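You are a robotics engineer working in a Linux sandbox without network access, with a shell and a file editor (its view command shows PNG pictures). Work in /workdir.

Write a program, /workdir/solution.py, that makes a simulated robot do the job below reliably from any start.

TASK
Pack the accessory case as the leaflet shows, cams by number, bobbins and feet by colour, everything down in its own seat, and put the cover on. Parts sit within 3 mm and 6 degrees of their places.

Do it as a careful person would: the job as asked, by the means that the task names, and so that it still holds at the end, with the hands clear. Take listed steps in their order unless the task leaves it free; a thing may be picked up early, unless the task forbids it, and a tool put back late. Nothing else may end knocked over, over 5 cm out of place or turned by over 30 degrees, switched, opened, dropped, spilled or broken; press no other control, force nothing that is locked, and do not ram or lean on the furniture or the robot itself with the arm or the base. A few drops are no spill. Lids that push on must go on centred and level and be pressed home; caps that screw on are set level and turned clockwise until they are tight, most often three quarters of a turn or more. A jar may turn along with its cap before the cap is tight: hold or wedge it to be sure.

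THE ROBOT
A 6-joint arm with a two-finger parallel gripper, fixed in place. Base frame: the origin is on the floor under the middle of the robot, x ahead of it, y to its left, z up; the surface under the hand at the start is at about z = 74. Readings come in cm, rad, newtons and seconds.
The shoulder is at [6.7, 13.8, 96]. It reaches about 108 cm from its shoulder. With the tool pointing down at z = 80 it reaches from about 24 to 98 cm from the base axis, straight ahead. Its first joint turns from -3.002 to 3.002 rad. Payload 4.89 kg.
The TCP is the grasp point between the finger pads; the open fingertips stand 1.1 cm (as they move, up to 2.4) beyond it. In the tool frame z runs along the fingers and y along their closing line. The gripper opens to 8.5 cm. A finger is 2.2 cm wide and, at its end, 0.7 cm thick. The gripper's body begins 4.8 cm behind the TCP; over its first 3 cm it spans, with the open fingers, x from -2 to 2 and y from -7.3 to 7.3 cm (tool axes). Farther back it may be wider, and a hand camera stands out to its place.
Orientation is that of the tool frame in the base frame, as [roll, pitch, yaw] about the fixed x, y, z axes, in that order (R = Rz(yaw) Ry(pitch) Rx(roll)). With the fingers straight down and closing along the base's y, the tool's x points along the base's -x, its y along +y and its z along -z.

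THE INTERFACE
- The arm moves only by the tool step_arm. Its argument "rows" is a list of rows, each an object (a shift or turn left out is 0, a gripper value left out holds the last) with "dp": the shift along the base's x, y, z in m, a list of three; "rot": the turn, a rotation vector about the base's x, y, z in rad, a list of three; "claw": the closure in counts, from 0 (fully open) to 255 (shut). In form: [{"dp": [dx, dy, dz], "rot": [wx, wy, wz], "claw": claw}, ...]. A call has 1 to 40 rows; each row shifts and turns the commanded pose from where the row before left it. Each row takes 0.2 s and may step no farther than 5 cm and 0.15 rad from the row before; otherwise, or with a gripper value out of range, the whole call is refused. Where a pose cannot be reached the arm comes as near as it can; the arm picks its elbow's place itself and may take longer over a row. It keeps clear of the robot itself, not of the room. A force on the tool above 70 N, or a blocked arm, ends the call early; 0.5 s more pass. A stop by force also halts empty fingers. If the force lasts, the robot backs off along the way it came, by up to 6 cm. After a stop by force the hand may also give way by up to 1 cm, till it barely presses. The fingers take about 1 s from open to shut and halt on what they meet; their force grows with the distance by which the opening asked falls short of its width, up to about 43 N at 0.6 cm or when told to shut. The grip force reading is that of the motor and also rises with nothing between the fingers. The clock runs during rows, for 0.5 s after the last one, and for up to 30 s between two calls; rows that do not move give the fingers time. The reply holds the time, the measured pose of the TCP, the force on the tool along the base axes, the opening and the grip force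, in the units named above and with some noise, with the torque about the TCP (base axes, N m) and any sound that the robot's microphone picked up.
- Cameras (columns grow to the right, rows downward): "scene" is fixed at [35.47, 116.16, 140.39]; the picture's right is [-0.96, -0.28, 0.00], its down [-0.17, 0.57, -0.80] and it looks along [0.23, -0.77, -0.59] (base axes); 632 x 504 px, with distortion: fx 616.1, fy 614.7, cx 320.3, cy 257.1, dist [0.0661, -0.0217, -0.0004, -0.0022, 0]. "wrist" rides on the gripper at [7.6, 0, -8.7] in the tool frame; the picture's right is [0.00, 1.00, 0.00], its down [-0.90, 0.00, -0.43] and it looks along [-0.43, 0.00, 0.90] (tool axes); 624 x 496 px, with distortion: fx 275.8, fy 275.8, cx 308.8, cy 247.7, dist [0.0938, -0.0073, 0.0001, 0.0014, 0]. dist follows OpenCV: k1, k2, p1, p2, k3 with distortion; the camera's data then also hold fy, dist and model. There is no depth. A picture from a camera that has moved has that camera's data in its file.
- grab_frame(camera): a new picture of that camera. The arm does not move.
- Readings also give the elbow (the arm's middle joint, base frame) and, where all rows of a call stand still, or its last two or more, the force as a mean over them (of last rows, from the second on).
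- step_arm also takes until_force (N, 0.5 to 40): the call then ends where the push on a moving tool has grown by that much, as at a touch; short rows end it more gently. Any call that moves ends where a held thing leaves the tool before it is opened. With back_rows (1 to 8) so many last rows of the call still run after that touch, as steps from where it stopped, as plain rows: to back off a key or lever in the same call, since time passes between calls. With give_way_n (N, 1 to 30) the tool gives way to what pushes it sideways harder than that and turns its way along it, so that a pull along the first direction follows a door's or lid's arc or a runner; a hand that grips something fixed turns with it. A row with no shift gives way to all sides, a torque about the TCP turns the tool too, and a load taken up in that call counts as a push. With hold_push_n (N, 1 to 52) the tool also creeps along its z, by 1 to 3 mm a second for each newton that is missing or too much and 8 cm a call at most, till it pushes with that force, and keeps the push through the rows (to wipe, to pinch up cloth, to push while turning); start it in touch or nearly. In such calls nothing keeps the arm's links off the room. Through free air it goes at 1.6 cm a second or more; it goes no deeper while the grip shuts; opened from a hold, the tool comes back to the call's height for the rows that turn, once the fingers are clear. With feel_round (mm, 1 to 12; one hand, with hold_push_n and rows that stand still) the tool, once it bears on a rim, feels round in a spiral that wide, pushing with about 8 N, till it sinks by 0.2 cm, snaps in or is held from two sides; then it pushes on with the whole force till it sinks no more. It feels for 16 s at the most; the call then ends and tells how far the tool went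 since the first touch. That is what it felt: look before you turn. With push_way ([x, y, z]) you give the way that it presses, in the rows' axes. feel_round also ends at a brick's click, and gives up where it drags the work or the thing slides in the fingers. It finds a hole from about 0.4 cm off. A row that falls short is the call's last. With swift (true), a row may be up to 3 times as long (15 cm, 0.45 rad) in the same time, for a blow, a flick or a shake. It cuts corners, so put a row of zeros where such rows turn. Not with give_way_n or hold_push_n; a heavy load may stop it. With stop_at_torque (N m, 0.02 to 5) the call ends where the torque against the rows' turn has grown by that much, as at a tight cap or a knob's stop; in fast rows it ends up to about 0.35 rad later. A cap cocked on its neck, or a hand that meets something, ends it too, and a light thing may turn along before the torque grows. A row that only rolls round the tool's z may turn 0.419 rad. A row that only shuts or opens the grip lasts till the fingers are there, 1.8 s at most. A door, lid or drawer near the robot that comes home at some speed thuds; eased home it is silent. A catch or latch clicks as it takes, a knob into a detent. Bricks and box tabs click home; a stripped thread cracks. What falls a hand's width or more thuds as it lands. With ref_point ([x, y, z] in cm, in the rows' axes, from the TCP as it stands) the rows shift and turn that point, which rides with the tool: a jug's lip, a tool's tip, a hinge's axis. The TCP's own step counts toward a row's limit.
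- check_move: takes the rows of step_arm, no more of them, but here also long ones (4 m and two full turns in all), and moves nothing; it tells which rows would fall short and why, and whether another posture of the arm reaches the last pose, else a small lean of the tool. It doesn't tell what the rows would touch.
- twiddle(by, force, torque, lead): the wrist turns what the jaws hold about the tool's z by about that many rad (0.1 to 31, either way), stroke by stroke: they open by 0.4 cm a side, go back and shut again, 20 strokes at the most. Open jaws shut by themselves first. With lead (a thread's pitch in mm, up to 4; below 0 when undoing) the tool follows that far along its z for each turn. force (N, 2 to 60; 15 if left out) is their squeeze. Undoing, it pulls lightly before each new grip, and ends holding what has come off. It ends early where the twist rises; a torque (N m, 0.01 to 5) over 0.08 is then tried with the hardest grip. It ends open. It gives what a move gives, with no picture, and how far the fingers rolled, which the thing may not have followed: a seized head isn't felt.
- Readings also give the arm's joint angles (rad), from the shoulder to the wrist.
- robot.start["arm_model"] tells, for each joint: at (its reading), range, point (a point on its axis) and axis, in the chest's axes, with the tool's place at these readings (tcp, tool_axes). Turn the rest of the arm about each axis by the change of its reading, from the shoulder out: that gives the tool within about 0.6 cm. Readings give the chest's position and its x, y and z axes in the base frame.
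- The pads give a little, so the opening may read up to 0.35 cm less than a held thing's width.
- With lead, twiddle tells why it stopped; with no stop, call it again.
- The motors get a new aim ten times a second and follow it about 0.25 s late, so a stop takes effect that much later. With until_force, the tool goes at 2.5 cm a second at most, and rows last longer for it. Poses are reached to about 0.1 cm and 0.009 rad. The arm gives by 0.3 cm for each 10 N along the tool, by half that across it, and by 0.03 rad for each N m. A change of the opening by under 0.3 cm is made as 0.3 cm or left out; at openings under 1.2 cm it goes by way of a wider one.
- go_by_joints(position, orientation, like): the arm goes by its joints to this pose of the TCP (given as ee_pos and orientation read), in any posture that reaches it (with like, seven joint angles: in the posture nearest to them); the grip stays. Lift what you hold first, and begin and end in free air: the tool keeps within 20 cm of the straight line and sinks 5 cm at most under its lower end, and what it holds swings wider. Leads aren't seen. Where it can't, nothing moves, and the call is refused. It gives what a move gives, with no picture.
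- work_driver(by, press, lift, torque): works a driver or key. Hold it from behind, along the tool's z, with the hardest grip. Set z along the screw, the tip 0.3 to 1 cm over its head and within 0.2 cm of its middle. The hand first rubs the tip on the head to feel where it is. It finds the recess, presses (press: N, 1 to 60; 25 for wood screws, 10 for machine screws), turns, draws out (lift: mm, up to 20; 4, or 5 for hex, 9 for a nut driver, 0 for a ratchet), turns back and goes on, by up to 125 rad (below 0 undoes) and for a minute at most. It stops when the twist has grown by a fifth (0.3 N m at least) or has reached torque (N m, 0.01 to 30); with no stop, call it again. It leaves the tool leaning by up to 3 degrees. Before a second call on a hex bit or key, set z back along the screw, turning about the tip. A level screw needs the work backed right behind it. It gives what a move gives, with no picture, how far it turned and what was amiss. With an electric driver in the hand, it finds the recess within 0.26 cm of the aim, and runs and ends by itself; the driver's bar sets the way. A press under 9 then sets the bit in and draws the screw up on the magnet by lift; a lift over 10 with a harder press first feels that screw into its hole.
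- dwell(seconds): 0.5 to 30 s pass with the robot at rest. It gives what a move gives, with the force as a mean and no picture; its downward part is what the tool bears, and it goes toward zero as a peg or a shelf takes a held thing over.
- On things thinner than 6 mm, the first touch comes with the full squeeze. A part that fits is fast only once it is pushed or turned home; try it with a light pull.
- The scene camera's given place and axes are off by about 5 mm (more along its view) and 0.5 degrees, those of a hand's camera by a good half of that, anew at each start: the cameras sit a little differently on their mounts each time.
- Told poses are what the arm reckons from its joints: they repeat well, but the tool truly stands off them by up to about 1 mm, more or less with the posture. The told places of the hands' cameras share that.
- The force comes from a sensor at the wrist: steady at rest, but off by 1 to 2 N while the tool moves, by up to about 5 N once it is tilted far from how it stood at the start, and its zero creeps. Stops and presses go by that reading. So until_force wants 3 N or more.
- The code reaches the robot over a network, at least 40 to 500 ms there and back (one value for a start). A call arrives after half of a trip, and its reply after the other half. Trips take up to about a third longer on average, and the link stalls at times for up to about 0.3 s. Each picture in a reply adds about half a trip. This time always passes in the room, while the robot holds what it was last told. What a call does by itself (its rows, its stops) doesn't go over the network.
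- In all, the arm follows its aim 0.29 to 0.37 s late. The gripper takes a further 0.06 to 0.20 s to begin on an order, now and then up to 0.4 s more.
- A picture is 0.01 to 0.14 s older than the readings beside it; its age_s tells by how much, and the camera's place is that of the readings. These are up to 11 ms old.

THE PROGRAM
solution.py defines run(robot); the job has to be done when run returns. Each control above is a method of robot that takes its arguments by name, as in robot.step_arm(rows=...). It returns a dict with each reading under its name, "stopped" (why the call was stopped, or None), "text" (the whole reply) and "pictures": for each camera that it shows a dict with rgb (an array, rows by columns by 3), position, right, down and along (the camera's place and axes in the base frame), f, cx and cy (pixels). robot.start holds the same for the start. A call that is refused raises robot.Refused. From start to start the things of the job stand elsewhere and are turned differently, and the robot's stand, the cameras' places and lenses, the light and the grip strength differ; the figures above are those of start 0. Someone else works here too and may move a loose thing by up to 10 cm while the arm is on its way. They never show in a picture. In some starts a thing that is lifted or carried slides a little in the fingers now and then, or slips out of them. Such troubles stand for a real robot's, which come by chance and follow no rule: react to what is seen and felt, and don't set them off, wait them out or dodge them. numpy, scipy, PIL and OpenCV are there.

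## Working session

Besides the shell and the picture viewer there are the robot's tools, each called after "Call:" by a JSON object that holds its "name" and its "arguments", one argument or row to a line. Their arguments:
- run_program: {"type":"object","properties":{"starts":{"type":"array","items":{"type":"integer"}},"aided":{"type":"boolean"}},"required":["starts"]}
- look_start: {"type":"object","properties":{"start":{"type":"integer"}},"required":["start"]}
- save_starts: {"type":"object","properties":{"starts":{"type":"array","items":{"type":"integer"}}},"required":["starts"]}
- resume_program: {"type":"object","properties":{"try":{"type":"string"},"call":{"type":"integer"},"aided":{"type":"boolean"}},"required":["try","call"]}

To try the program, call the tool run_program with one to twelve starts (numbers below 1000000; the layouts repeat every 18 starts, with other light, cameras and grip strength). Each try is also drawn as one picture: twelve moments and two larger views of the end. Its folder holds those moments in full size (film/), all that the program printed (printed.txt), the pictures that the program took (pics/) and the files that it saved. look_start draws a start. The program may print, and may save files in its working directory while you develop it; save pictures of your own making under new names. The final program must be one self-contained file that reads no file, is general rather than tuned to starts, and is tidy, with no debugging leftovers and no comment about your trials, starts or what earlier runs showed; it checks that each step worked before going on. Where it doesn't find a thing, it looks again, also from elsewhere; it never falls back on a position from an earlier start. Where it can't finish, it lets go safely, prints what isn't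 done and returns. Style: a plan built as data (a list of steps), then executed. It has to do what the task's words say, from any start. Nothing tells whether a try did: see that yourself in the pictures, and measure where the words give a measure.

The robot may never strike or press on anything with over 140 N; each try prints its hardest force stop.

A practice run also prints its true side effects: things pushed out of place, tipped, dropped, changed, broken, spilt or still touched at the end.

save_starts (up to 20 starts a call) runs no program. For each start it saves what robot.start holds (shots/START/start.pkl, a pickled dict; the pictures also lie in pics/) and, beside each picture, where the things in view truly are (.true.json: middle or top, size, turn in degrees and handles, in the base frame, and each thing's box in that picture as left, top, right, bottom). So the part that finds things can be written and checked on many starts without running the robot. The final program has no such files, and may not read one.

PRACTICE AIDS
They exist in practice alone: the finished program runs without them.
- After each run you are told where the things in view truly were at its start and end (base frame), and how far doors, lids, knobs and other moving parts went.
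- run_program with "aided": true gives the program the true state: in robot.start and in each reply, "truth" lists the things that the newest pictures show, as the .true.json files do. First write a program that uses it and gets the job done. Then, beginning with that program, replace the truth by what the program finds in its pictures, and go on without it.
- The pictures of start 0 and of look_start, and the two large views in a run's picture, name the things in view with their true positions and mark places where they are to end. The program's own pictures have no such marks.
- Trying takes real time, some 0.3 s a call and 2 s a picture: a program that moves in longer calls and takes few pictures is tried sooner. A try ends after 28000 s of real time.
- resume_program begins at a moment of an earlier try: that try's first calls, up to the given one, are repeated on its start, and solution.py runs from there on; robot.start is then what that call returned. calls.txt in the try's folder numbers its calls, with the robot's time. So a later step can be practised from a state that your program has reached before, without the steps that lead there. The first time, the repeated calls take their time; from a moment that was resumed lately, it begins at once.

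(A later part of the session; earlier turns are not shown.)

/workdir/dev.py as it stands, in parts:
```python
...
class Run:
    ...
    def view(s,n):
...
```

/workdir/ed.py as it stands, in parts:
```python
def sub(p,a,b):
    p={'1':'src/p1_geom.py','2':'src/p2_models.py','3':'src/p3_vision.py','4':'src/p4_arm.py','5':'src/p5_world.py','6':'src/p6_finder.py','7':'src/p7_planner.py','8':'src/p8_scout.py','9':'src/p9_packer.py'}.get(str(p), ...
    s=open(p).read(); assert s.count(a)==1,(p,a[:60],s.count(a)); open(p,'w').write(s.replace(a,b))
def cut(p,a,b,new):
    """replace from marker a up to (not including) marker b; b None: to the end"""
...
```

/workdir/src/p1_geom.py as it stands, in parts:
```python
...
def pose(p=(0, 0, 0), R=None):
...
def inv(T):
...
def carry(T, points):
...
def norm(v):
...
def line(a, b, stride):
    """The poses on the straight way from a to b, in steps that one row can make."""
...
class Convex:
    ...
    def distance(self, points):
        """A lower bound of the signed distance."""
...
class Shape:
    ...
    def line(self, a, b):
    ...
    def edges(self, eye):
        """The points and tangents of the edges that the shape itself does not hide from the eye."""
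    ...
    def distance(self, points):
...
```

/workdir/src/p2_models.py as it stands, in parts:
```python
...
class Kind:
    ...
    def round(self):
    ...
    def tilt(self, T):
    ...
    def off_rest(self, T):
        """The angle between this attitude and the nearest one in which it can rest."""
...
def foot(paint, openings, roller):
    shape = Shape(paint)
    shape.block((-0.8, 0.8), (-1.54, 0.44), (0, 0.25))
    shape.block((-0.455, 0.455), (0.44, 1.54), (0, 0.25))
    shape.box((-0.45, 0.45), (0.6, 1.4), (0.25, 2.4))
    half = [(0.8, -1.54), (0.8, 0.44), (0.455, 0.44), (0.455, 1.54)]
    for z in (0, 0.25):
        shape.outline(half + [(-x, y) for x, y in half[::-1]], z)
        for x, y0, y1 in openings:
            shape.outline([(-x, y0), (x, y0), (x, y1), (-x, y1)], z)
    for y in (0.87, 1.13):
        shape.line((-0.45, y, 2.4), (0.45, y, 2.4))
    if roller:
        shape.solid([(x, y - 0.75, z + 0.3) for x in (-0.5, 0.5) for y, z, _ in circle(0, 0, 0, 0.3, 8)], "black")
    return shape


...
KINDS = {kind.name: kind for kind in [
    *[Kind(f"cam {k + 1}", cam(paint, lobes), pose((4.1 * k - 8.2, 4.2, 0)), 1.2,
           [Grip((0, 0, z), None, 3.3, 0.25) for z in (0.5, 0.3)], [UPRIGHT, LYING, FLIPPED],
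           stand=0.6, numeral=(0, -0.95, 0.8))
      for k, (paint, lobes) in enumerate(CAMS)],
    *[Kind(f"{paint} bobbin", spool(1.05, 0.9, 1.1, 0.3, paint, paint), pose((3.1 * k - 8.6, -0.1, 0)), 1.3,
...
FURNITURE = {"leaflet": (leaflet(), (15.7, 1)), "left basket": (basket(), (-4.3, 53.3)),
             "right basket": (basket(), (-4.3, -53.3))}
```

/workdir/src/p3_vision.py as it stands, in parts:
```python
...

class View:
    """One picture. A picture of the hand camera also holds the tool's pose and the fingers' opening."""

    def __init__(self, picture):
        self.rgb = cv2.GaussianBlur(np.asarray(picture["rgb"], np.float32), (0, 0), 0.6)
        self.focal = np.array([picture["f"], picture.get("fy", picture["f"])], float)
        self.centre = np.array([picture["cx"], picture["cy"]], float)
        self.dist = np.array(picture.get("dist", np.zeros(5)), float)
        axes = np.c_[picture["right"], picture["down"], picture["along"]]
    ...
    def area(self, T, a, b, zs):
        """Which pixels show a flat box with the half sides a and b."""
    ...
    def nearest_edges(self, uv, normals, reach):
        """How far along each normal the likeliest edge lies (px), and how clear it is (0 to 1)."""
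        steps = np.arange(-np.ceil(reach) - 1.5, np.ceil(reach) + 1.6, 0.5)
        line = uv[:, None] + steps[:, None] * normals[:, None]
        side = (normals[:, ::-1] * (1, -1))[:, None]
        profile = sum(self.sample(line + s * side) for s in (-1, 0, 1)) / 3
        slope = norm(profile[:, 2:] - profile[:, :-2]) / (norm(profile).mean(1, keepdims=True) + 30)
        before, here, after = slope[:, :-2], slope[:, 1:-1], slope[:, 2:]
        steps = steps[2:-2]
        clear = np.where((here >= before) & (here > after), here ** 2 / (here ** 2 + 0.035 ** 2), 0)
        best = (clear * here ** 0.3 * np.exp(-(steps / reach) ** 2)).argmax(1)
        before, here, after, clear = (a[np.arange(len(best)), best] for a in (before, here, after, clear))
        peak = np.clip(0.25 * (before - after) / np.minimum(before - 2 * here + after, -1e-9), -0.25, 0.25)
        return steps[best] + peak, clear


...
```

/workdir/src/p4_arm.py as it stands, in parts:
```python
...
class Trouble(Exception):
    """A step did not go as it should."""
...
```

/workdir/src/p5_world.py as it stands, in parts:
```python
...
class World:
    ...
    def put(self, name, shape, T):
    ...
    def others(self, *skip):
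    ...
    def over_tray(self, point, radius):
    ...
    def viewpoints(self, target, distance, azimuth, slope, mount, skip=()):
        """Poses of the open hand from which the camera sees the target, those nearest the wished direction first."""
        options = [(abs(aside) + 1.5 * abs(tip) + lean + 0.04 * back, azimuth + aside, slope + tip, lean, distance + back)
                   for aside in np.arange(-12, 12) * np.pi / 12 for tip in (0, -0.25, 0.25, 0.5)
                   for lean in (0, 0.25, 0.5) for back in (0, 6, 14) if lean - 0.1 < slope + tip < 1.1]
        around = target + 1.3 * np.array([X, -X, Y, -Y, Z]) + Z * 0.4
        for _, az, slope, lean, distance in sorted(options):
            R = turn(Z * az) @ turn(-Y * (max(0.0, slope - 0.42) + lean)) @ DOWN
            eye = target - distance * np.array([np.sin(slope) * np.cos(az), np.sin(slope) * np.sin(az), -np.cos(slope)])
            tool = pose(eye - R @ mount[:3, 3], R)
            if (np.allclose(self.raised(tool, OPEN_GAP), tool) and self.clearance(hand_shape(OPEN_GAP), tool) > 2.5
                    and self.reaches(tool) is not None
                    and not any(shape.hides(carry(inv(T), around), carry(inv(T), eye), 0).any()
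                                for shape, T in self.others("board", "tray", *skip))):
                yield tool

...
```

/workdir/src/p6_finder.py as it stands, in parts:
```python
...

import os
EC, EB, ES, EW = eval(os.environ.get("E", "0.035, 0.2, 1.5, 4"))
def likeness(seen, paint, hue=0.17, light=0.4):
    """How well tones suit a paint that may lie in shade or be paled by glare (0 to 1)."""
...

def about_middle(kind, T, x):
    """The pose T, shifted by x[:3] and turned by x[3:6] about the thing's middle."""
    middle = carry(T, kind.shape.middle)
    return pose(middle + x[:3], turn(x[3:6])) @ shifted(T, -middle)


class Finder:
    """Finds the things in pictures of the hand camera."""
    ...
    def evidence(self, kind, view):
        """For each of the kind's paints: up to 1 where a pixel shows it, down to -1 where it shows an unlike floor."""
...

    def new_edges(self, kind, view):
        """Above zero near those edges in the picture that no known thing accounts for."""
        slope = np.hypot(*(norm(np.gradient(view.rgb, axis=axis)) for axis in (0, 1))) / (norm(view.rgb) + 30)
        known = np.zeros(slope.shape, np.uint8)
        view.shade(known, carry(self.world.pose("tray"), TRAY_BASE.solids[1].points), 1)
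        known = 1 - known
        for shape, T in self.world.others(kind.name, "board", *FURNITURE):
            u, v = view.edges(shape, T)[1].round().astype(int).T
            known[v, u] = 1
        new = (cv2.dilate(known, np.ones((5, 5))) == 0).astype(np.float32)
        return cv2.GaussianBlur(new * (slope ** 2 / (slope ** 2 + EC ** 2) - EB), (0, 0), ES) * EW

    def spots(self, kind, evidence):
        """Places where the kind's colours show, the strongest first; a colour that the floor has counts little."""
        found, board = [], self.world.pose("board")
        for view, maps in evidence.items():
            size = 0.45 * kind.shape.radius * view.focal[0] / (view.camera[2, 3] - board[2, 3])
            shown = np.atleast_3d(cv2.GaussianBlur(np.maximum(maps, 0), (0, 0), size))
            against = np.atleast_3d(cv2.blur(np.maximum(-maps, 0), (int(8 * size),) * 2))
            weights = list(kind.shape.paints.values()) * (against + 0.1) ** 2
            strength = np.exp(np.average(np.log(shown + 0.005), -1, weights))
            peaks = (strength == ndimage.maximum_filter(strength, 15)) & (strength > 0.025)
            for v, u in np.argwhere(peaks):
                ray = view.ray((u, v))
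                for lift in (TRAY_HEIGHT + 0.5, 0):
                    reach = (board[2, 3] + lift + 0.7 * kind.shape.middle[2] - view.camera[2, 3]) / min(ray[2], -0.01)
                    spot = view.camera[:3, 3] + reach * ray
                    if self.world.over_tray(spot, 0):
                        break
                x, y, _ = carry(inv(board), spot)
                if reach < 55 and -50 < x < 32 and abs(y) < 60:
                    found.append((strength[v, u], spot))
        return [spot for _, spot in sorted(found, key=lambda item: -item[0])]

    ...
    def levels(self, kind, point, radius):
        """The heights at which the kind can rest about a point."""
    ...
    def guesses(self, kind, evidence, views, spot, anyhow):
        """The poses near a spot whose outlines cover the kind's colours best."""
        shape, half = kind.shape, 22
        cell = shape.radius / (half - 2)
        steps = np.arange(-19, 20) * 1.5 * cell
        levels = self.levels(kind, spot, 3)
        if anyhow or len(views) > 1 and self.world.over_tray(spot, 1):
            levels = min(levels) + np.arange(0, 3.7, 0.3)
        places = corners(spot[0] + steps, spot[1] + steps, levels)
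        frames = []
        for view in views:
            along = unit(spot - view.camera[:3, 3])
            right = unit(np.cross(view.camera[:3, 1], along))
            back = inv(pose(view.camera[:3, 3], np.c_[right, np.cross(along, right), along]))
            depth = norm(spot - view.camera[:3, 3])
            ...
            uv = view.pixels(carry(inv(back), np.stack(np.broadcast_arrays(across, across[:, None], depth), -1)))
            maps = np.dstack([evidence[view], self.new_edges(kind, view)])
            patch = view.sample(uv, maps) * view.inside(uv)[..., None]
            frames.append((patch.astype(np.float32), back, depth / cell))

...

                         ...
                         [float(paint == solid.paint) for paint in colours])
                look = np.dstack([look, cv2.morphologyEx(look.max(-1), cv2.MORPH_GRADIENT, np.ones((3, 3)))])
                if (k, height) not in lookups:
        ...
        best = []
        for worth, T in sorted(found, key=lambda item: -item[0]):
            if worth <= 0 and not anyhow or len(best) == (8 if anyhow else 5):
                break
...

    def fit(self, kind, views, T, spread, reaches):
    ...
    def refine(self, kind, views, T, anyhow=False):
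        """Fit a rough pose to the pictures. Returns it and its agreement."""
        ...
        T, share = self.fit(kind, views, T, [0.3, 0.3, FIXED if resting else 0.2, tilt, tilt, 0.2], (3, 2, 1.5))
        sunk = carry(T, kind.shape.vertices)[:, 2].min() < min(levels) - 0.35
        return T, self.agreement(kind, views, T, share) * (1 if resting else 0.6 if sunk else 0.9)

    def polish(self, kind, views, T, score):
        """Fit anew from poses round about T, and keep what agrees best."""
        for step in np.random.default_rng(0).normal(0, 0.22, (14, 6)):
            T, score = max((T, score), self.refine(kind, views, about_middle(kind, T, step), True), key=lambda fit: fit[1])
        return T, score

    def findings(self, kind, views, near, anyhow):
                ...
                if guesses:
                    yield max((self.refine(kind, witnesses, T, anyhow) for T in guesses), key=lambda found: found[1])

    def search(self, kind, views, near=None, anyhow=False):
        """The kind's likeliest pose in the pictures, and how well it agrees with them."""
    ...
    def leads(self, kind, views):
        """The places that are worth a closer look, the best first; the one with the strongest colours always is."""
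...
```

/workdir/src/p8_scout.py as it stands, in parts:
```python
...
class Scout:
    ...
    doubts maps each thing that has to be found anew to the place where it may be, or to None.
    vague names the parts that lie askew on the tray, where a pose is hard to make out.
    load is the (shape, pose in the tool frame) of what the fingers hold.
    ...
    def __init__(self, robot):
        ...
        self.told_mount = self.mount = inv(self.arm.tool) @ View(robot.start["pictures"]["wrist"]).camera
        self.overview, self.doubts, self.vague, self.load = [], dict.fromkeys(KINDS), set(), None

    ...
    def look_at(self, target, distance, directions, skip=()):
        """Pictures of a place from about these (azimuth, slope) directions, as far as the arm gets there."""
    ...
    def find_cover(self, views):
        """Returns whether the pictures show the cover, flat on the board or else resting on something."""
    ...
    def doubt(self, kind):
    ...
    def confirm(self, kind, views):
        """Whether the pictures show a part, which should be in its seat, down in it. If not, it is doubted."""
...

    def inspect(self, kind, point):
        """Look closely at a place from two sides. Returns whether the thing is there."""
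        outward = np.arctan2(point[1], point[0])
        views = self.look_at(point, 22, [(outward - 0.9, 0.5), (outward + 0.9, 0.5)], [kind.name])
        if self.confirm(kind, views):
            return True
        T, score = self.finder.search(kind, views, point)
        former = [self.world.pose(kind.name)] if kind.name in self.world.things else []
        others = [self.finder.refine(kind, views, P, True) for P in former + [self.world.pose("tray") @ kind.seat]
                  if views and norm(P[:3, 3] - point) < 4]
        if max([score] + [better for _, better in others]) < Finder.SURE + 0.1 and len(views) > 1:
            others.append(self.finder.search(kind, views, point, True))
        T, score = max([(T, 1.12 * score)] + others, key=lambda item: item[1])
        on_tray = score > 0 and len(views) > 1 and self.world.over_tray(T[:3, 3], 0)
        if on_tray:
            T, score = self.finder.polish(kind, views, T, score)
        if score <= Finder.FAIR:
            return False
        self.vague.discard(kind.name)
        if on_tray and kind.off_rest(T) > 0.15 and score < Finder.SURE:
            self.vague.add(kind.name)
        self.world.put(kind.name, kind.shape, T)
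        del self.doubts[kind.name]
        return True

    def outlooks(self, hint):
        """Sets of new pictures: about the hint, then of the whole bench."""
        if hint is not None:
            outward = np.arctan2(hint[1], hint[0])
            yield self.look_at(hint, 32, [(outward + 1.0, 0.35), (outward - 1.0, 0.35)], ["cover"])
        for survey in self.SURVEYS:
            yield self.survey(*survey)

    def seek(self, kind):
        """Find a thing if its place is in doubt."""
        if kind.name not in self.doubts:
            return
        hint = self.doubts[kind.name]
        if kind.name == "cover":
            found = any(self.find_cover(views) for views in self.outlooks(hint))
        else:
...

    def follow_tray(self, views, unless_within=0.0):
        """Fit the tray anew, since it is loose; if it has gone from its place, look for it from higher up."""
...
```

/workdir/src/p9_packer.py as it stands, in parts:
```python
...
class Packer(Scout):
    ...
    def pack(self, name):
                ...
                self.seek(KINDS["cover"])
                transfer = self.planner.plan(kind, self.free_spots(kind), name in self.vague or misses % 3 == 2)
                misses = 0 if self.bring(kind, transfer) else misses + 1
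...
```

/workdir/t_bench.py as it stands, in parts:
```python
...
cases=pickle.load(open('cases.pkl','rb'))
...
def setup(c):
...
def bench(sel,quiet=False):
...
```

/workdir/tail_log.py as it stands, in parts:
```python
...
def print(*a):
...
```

View /workdir/pics/cases.png

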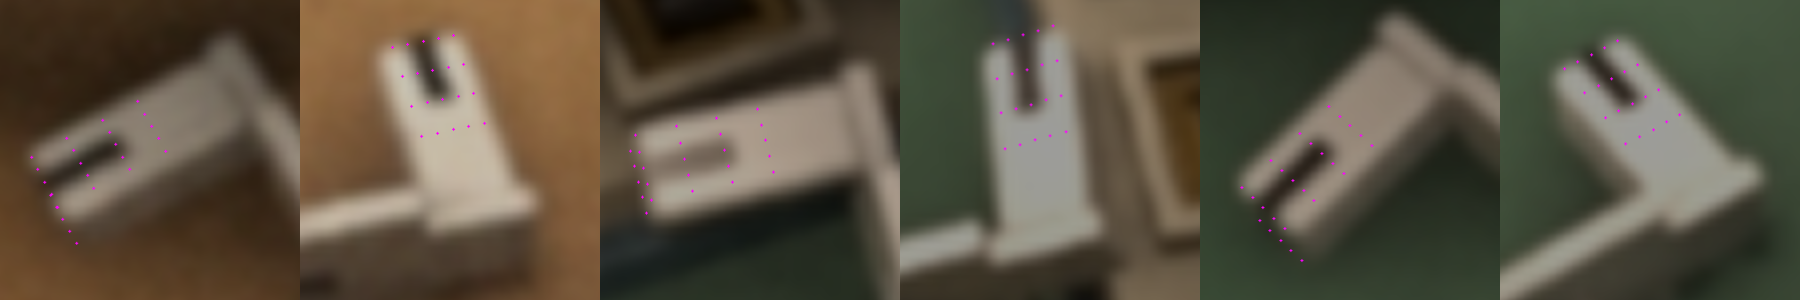

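```bash
cd /workdir; export OMP_NUM_THREADS=1 OPENBLAS_NUM_THREADS=1; cat > e1.py <<'EOF'
from ed import *
sub(2,'''        shape.line((-0.45, y, 2.4), (0.45, y, 2.4))
''','''        shape.line((-0.45, y, 2.4), (0.45, y, 2.4))
        for x in (-0.45, 0.45):
            shape.line((x, y, 1.55), (x, y, 2.4))
''')
sub(6,'''import os
EC, EB, ES, EW = eval(os.environ.get("E", "0.035, 0.2, 1.5, 4"))
''','')
cut(6,'''    def new_edges(self''','''    def spots(self''','''    def new_edges(self, kind, view):
        """Above zero near the edges on the tray that no known thing accounts for; colours tell little there."""
        slope = np.hypot(*(norm(np.gradient(view.rgb, axis=axis)) for axis in (0, 1))) / (norm(view.rgb) + 30)
        new = view.area(self.world.pose("tray"), 10.6, 6.6, (0, 2)).astype(np.float32)
        for shape, T in self.world.others(kind.name, "board", *FURNITURE):
            u, v = view.edges(shape, T)[1].round().astype(int).T
            new[v, u] = 0
        return cv2.GaussianBlur(cv2.erode(new, np.ones((5, 5))) * (4 * clarity(slope) - 0.8), (0, 0), 1.5)

''')
sub(3,'''here ** 2 / (here ** 2 + 0.035 ** 2), 0)''','''clarity(here), 0)''')
sub(3,'''class View:''','''def clarity(slope):
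    """How clear an edge is (0 to 1), given the relative change of colour across a pixel."""
    return slope ** 2 / (slope ** 2 + 0.035 ** 2)


class View:''')
sub(6,'''            maps = np.dstack([evidence[view], self.new_edges(kind, view)])
''','''            maps = np.dstack([evidence[view]] + ([self.new_edges(kind, view)] if on_tray else []))
''')
sub(6,'''                look = np.dstack([look, cv2''','''                if on_tray:
                    look = np.dstack([look, cv2''')
sub(6,'''        if anyhow or len(views) > 1 and self.world.over_tray(spot, 1):
''','''        on_tray = len(views) > 1 and self.world.over_tray(spot, 1)
        if anyhow or on_tray:
''')
sub(6,'''if worth <= 0 and not anyhow or len(best)''','''if worth <= 0 and not on_tray or len(best)''')
EOF
python e1.py; python t_bench.py on | cut -c1-100;  python t_bench.py neg | cut -c1-100
```

```text
158 25_0         620 grey foot     near1 on1 v2 ok0 score 0.40 err nan tilt nan (118)  7s
216 25_11        789 white foot    near1 on1 v2 ok1 score 0.48 err 0.90 tilt   9 (90)  7s
217 25_11        803 white foot    near1 on1 v2 ok1 score 0.53 err 0.69 tilt  18 (90)  7s
257 25_16        861 grey foot     near1 on1 v2 ok0 score 0.40 err nan tilt nan (90)  7s
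272 25_16       1217 needle tube   near1 on1 v1 ok0 score 0.00 err nan tilt nan (90)  0s
279 25_16       1357 grey foot     near1 on1 v2 ok1 score 0.41 err 0.65 tilt   5 (90) V 7s
284 25_16       1455 needle tube   near1 on1 v1 ok0 score 0.00 err nan tilt nan (90)  0s
289 25_16       1538 needle tube   near1 on1 v1 ok0 score 0.00 err nan tilt nan (90)  0s
325 25_2         830 needle tube   near1 on1 v2 ok0 score 0.31 err nan tilt nan (90)  4s
327 25_2         854 needle tube   near1 on1 v2 ok0 score 0.34 err nan tilt nan (90)  4s
good 64 of 74 time 304
pos [0.31 0.44 0.51 0.6 ] neg []
173 25_0        1018 needle tube   near0 on1 v2 ok1 score 0.52 err 0.46 tilt   8 (71)  4s
275 25_16       1260 oiler         near0 on0 v2 ok1 score 0.42 err 2.08 tilt   0 (90)  2s
319 25_2         668 white foot    near0 on1 v2 ok1 score 0.44 err 4.96 tilt  12 (90)  18s
good 77 of 80 time 283
pos  neg [0.3  0.31 0.31 0.33 0.36 0.42 0.44 0.52]
```

```bash
cd /workdir; export OMP_NUM_THREADS=1 OPENBLAS_NUM_THREADS=1; cat > t_dbg.py <<'EOF'
exec(open('/workdir/t_bench.py').read().split("if __name__")[0])
for i in sys.argv[1:]:
    c=cases[int(i)]; s,views=setup(c); k=KINDS[c['kind']]; rec=[]
    _a=s.finder.agreement
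    def agreement(kind,vs,T,share):
        r=_a(kind,vs,T,share); rec.append((r,share,T,vs)); return r
    s.finder.agreement=agreement
    s.inspect(k,c['point']); print(i,k.name,c['truth'],'tray',s.world.pose('tray')[:3,3])
    for r in sorted(rec,key=lambda r:-r[0])[:5]:
        T=r[2]; print('   %.2f share %.2f'%r[:2],carry(T,k.shape.middle),'bottom %.2f'%carry(T,k.shape.vertices)[:,2].min(),'tilt %.0f'%np.degrees(k.tilt(T)),s.finder.levels(k,carry(T,k.shape.middle),1),len(r[3]))
EOF
python t_dbg.py 325 327 257 319 275
```

```text
325 needle tube {'name': 'needle tube', 'centre': [57.1, 22.7, 77.5], 'size': [1.5, 1.5, 5.0], 'yaw': -4.0, 'tilt': 90, 'foot_top_z': [76.6, 78.5]} tray [59.5  29.01 76.83]
   0.38 share 0.53 [57.32 22.69 77.39] bottom 76.21 tilt 78 [np.float64(76.8341720359565)] 2
   0.38 share 0.53 [57.32 22.69 77.38] bottom 76.20 tilt 78 [np.float64(76.8341720359565)] 2
   0.34 share 0.47 [56.78 21.55 79.94] bottom 77.43 tilt 160 [np.float64(76.8341720359565)] 2
   0.32 share 0.45 [56.67 21.14 80.33] bottom 77.95 tilt 148 [np.float64(76.8341720359565)] 2
   0.31 share 0.41 [56.4  21.55 80.16] bottom 77.67 tilt 157 [np.float64(76.8341720359565)] 2
327 needle tube {'name': 'needle tube', 'centre': [57.1, 22.7, 77.5], 'size': [1.5, 1.5, 5.0], 'yaw': -4.0, 'tilt': 90, 'foot_top_z': [76.6, 78.5]} tray [59.5  29.01 76.83]
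   0.44 share 0.59 [57.23 22.63 77.33] bottom 76.17 tilt 79 [np.float64(76.8341720359565)] 2
   0.39 share 0.54 [57.34 22.65 77.37] bottom 76.25 tilt 80 [np.float64(76.8341720359565)] 2
   0.38 share 0.52 [57.15 22.52 77.84] bottom 77.06 tilt 91 [np.float64(76.8341720359565)] 2
   0.37 share 0.51 [57.15 22.52 77.87] bottom 77.06 tilt 92 [np.float64(76.8341720359565)] 2
   0.37 share 0.51 [57.33 22.61 77.48] bottom 76.47 tilt 83 [np.float64(76.8341720359565)] 2
257 grey foot {'name': 'zigzag foot', 'centre': [59.7, 24.6, 77.7], 'size': [1.6, 3.1, 2.4], 'yaw': -1.0, 'tilt': 90, 'foot_top_z': [76.8, 78.6]} tray [64.31 18.58 76.86]
   0.52 share 0.63 [59.76 24.65 77.44] bottom 76.42 tilt 89 [np.float64(76.8591634240033)] 2
   0.45 share 0.56 [59.22 24.2  78.31] bottom 77.45 tilt 99 [np.float64(76.8591634240033)] 2
   0.41 share 0.50 [59.42 24.79 77.85] bottom 76.71 tilt 93 [np.float64(76.8591634240033)] 2
   0.40 share 0.50 [59.34 24.24 78.34] bottom 77.49 tilt 94 [np.float64(76.8591634240033)] 2
   0.38 share 0.49 [59.5  24.31 77.9 ] bottom 76.88 tilt 96 [np.float64(76.8591634240033)] 2
319 white foot {'name': 'glide foot', 'centre': [56.3, 33.8, 77.7], 'size': [1.6, 3.1, 2.4], 'yaw': 174.0, 'tilt': 90, 'foot_top_z': [76.8, 78.6]} tray [59.53 29.04 76.83]
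   0.48 share 0.56 [57.38 30.44 78.37] bottom 76.76 tilt 96 [np.float64(76.83417203593805)] 2
   0.46 share 0.54 [57.21 29.85 79.58] bottom 78.58 tilt 95 [np.float64(76.83417203593805)] 2
   0.46 share 0.54 [57.22 29.6  79.63] bottom 78.41 tilt 104 [np.float64(76.83417203593805)] 2
   0.46 share 0.54 [57.24 29.48 79.68] bottom 78.46 tilt 104 [np.float64(76.83417203593805)] 2
   0.46 share 0.54 [57.1  28.87 80.13] bottom 79.19 tilt 95 [np.float64(76.83417203593805)] 2
275 oiler {'name': 'oiler', 'centre': [68.5, -0.1, 76.4], 'size': [2.4, 2.4, 5.2], 'yaw': -130.0, 'tilt': 90, 'foot_top_z': [75.0, 77.8]} tray [64.19 18.56 76.86]
   0.47 share 0.52 [68.21  0.14 76.98] bottom 75.75 tilt 89 [np.float64(75.25916342404655)] 2
   0.41 share 0.50 [66.83  1.14 76.44] bottom 75.26 tilt 90 [np.float64(75.25916342404655)] 2
   0.40 share 0.43 [68.19  0.03 76.44] bottom 75.26 tilt 90 [np.float64(75.25916342404655)] 2
   0.39 share 0.43 [68.6  -0.1  76.44] bottom 75.26 tilt 90 [np.float64(75.25916342404655)] 2
   0.37 share 0.43 [67.06  1.05 76.89] bottom 74.93 tilt 71 [np.float64(75.25916342404655)] 2
```

```bash
cd /workdir; export OMP_NUM_THREADS=1 OPENBLAS_NUM_THREADS=1; cat > e1.py <<'EOF'
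from ed import *
sub(6,'''        sunk = carry(T, kind.shape.vertices)[:, 2].min() < min(levels) - 0.35
        return T, self.agreement(kind, views, T, share) * (1 if resting else 0.6 if sunk else 0.9)
''','''        sunk = min(levels) - carry(T, kind.shape.vertices)[:, 2].min()
        return T, self.agreement(kind, views, T, share) * (1 if resting else np.interp(sunk, (0.3, 1.2), (0.9, 0.6)))
''')
sub(5,'''        around = target + 1.3 * np.array([X, -X, Y, -Y, Z]) + Z * 0.4
''','''        around = target + 1.3 * np.array([X, -X, Y, -Y, Z]) + Z * 0.4
        screens = self.others("board", "tray", *skip)
        for shape, T in screens:
            around = around[shape.distance(carry(inv(T), around)) > 0.5]
''')
sub(5,'''                                for shape, T in self.others("board", "tray", *skip))):''','''                                for shape, T in screens)):''')
cut(8,'''    def inspect(self''','''    def follow_tray(self''','''    def inspect(self, kind, point):
        """Look closely at a place from two sides. Returns the thing's likeliest pose there and its agreement."""
        outward = np.arctan2(point[1], point[0])
        views = self.look_at(point, 22, [(outward - 0.9, 0.5), (outward + 0.9, 0.5)], [kind.name])
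        if self.confirm(kind, views):
            return self.world.pose(kind.name), 1.0
        T, score = self.finder.search(kind, views, point)
        former = [self.world.pose(kind.name)] if kind.name in self.world.things else []
        others = [self.finder.refine(kind, views, P, True) for P in former + [self.world.pose("tray") @ kind.seat]
                  if views and norm(P[:3, 3] - point) < 4]
        if max([score] + [better for _, better in others]) < Finder.SURE + 0.1 and len(views) > 1:
            others.append(self.finder.search(kind, views, point, True))
        T, score = max([(T, 1.12 * score)] + others, key=agreement_of)
        if score > 0 and len(views) > 1 and self.world.over_tray(T[:3, 3], 0):
            return self.finder.polish(kind, views, T, score)
        return T, score

    def outlooks(self, hint):
        """Sets of new pictures: about the hint, then of the whole bench."""
        if hint is not None:
            outward = np.arctan2(hint[1], hint[0])
            yield self.look_at(hint, 32, [(outward + 1.0, 0.35), (outward - 1.0, 0.35)], ["cover"])
        for survey in self.SURVEYS:
            yield self.survey(*survey)

    def haunts(self, kind, hint):
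        """Lists of places where a part may lie, each with the agreement that will do once they are inspected."""
        if hint is not None:
            yield [hint], Finder.SURE if self.world.over_tray(hint, 3) else Finder.FAIR
        seat = [carry(self.world.pose("tray") @ kind.seat, kind.shape.middle)]
        for number, views in enumerate(self.outlooks(hint)):
            yield self.finder.leads(kind, views) + seat * (number == 0), Finder.FAIR
        yield [], Finder.LIKELY

    def seek(self, kind):
        """Find a thing if its place is in doubt."""
        if kind.name not in self.doubts:
            return
        if kind.name != "cover":
            return self.seek_part(kind)
        if not any(self.find_cover(views) for views in self.outlooks(self.doubts["cover"])):
            raise Trouble("the cover is not to be found")

    def seek_part(self, kind):
        T, score = None, 0.0
        for points, enough in self.haunts(kind, self.doubts[kind.name]):
            for point in points:
                if score <= Finder.SURE:
                    T, score = max((T, score), self.inspect(kind, point), key=agreement_of)
            if score > enough:
                self.world.put(kind.name, kind.shape, T)
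                self.doubts.pop(kind.name, None)
                self.vague[kind.name] = score < (Finder.SURE if kind.off_rest(T) > 0.15 else Finder.FAIR)
                return
        raise Trouble("it is not to be found")

''')
sub(8,'''dict.fromkeys(KINDS), set(), None''','''dict.fromkeys(KINDS), {}, None''')
sub(8,'''    vague names the parts that lie askew on the tray, where a pose is hard to make out.''','''    vague tells for a part that was looked for whether its pose was hard to make out.''')
sub(9,'''name in self.vague or''','''self.vague.get(name) or''')
sub(6,'''def about_middle(''','''def agreement_of(finding):
    return finding[1]


def about_middle(''')
s=open('src/p6_finder.py').read()
s=s.replace('key=lambda fit: fit[1])','key=agreement_of)').replace('key=lambda found: found[1])','key=agreement_of)')
open('src/p6_finder.py','w').write(s)
EOF
python e1.py; grep -n "agreement_of" src/*.py; cat t_plan.py t_route.py
```

```text
src/p6_finder.py:15:def agreement_of(finding):
src/p6_finder.py:343:            T, score = max((T, score), self.refine(kind, views, about_middle(kind, T, step), True), key=agreement_of)
src/p6_finder.py:358:                    yield max((self.refine(kind, witnesses, T, anyhow) for T in guesses), key=agreement_of)
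src/p6_finder.py:364:            best = max(best, found, key=agreement_of)
src/p8_scout.py:200:        T, score = max([(T, 1.12 * score)] + others, key=agreement_of)
src/p8_scout.py:236:                    T, score = max((T, score), self.inspect(kind, point), key=agreement_of)
exec(open('/workdir/dev.py').read())
import sys,types
def world_of(s):
    st=pickle.load(open(f'shots/{s}/start.pkl','rb')); arm=Arm(types.SimpleNamespace(start=st)); w=World(arm)
    g=grid_of(s); T=pose(g+(0,23.5,.6),turn(-Z*np.pi/2)); w.put('tray',TRAY,T)
    B=T@pose((0,5.5,-1.6),turn(Z*np.pi/2)); w.put('board',BOARD,B)
    for name,(shape,at) in FURNITURE.items(): w.put(name,shape,B@pose((*at,-1.2)))
    tp=true_places(s)
    C=T@pose((-26.5,7,-1.6))
    if s==2: C=pose((65.5,59,75.2))
    w.put('cover',KINDS['cover'].shape,C)
    for n,t in tp.items():
        if n=='cover': continue
        k=KINDS[n]; down=k.downs[0]
        if t['tilt']>45:
            down=k.downs[1] if 'foot' not in n or t['tilt']<95 else k.downs[2]
        P=pose(R=turn(Z*np.radians(t['yaw'])))@k.rests([down])[0]; c=np.array(t['centre'])
        w.put(n,k.shape,shifted(P,c-carry(P,k.shape.middle)))
    return w
def spots_of(w,k):
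    me=types.SimpleNamespace(world=w,load=None,finder=types.SimpleNamespace(is_bare=lambda *a:True),overview=None)
    return Scout.free_spots(me,k)
def settle(k,goal):
    """where it comes to rest"""
    if k.rights_itself(goal):
        tw=min(k.twins(goal),key=lambda T:-T[2,2]); R=turn(swing(tw[:3,2],Z))@tw[:3,:3]
    else:
        if k.round:
            a=angle_between(goal[2,:3],Z); d=min((np.array(d,float) for d in k.downs),key=lambda d:abs(angle_between(d,-Z)-a))
            b=angle_between(d,-Z); R=turn(unit(np.cross(Z,goal[:3,2]))*(b-a))@goal[:3,:3]
        else:
            tw,d=min(((tw,np.array(d,float)) for tw in k.twins(goal) for d in k.downs),key=lambda p:angle_between(-p[0][2,:3],p[1]))
            R=turn(swing(tw[:3,:3]@d,-Z))@tw[:3,:3]
    return shifted(k.grounded(R),np.r_[carry(goal,k.shape.middle)[:2],carry(goal,k.shape.vertices)[:,2].min()])
def chain(w,p,n,always=False):
    k=KINDS[n]
    for stage in range(6):
        t=time.time()
        try: tr=p.plan_cover(k.seat,'tray') if n=='cover' else p.plan(k,spots_of(w,k),False)
        except Trouble as e: print('   ',n,'FAIL',e,'%.1fs'%(time.time()-t)); break
        a=w.pose(n)@tr.approach; goal=w.pose(tr.onto)@tr.goal; b=goal@inv(tr.hold)
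        la,lb=[np.degrees(angle_between(x[:3,2],-Z)) for x in (a,b)]
        ra=w.clearance(hand_shape(tr.opening),a); rb=w.clearance(hand_shape(tr.grip.width+.55),b,(n,)); t=time.time()-t
        if always or la>1 or lb>1 or ra<.2 or rb<.14 or tr.onto!='tray' or t>2.5:
            print('    %-13s %-5s %s tilt %3.0f>%3.0f lean %2.0f/%2.0f room %.2f/%.2f open +%.2f yaw %4.0f/%4.0f'%(n,tr.onto,'R' if tr.grip.rough else ' ',np.degrees(k.tilt(w.pose(n))),np.degrees(k.tilt(goal)),la,lb,ra,rb,tr.opening-tr.grip.width,np.degrees(heading(a)),np.degrees(heading(b))),carry(tr.hold,tr.grip.point),'w%.1f %.1fs'%(tr.grip.width,t))
        w.put(n,k.shape,goal if tr.onto=='tray' else settle(k,goal))
        if tr.onto=='tray': break
if __name__=='__main__':
  for s in map(int,sys.argv[1:]):
    w=world_of(s); p=Planner(w); print('layout',s)
    for n,k in KINDS.items(): chain(w,p,n)
exec(open('/workdir/t_plan.py').read().split("if __name__")[0])
r=Run('023_start9'); v,w,f,e=r.at(1382)
st=pickle.load(open('shots/9/start.pkl','rb')); arm=Arm(types.SimpleNamespace(start=st)); w.arm=arm
print(arm.limits, arm.zero)
tool=shifted(e['tool'],Z); q=arm.solve(tool); print(q); 
k=KINDS['cover']; hold=inv(e['tool'])@w.pose('cover'); w.drop('cover')
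arm.reading=dict(arm.reading); j=np.array(arm.reading['joint angles'],float); j[arm.moving]=q; arm.reading['joint angles']=j; arm.aim=tool
for end in k.twins(w.pose('tray')@k.seat):
    g=w.hover(end@inv(hold),1.6,(k.shape,hold)); print(g[:3,3],np.degrees(heading(g)),w.reaches(g))
    try: print(len(w.route(g,1.6,(k.shape,hold))))
    except Trouble as t: print(t)
for dz in (0,3,6,9,12,15,18): print(dz,arm.solve(shifted(tool,Z*dz)))
for n in w.things: print(n,w.clearance(k.shape,tool@hold,[m for m in w.things if m!=n]).__round__(2),end='; ')
```

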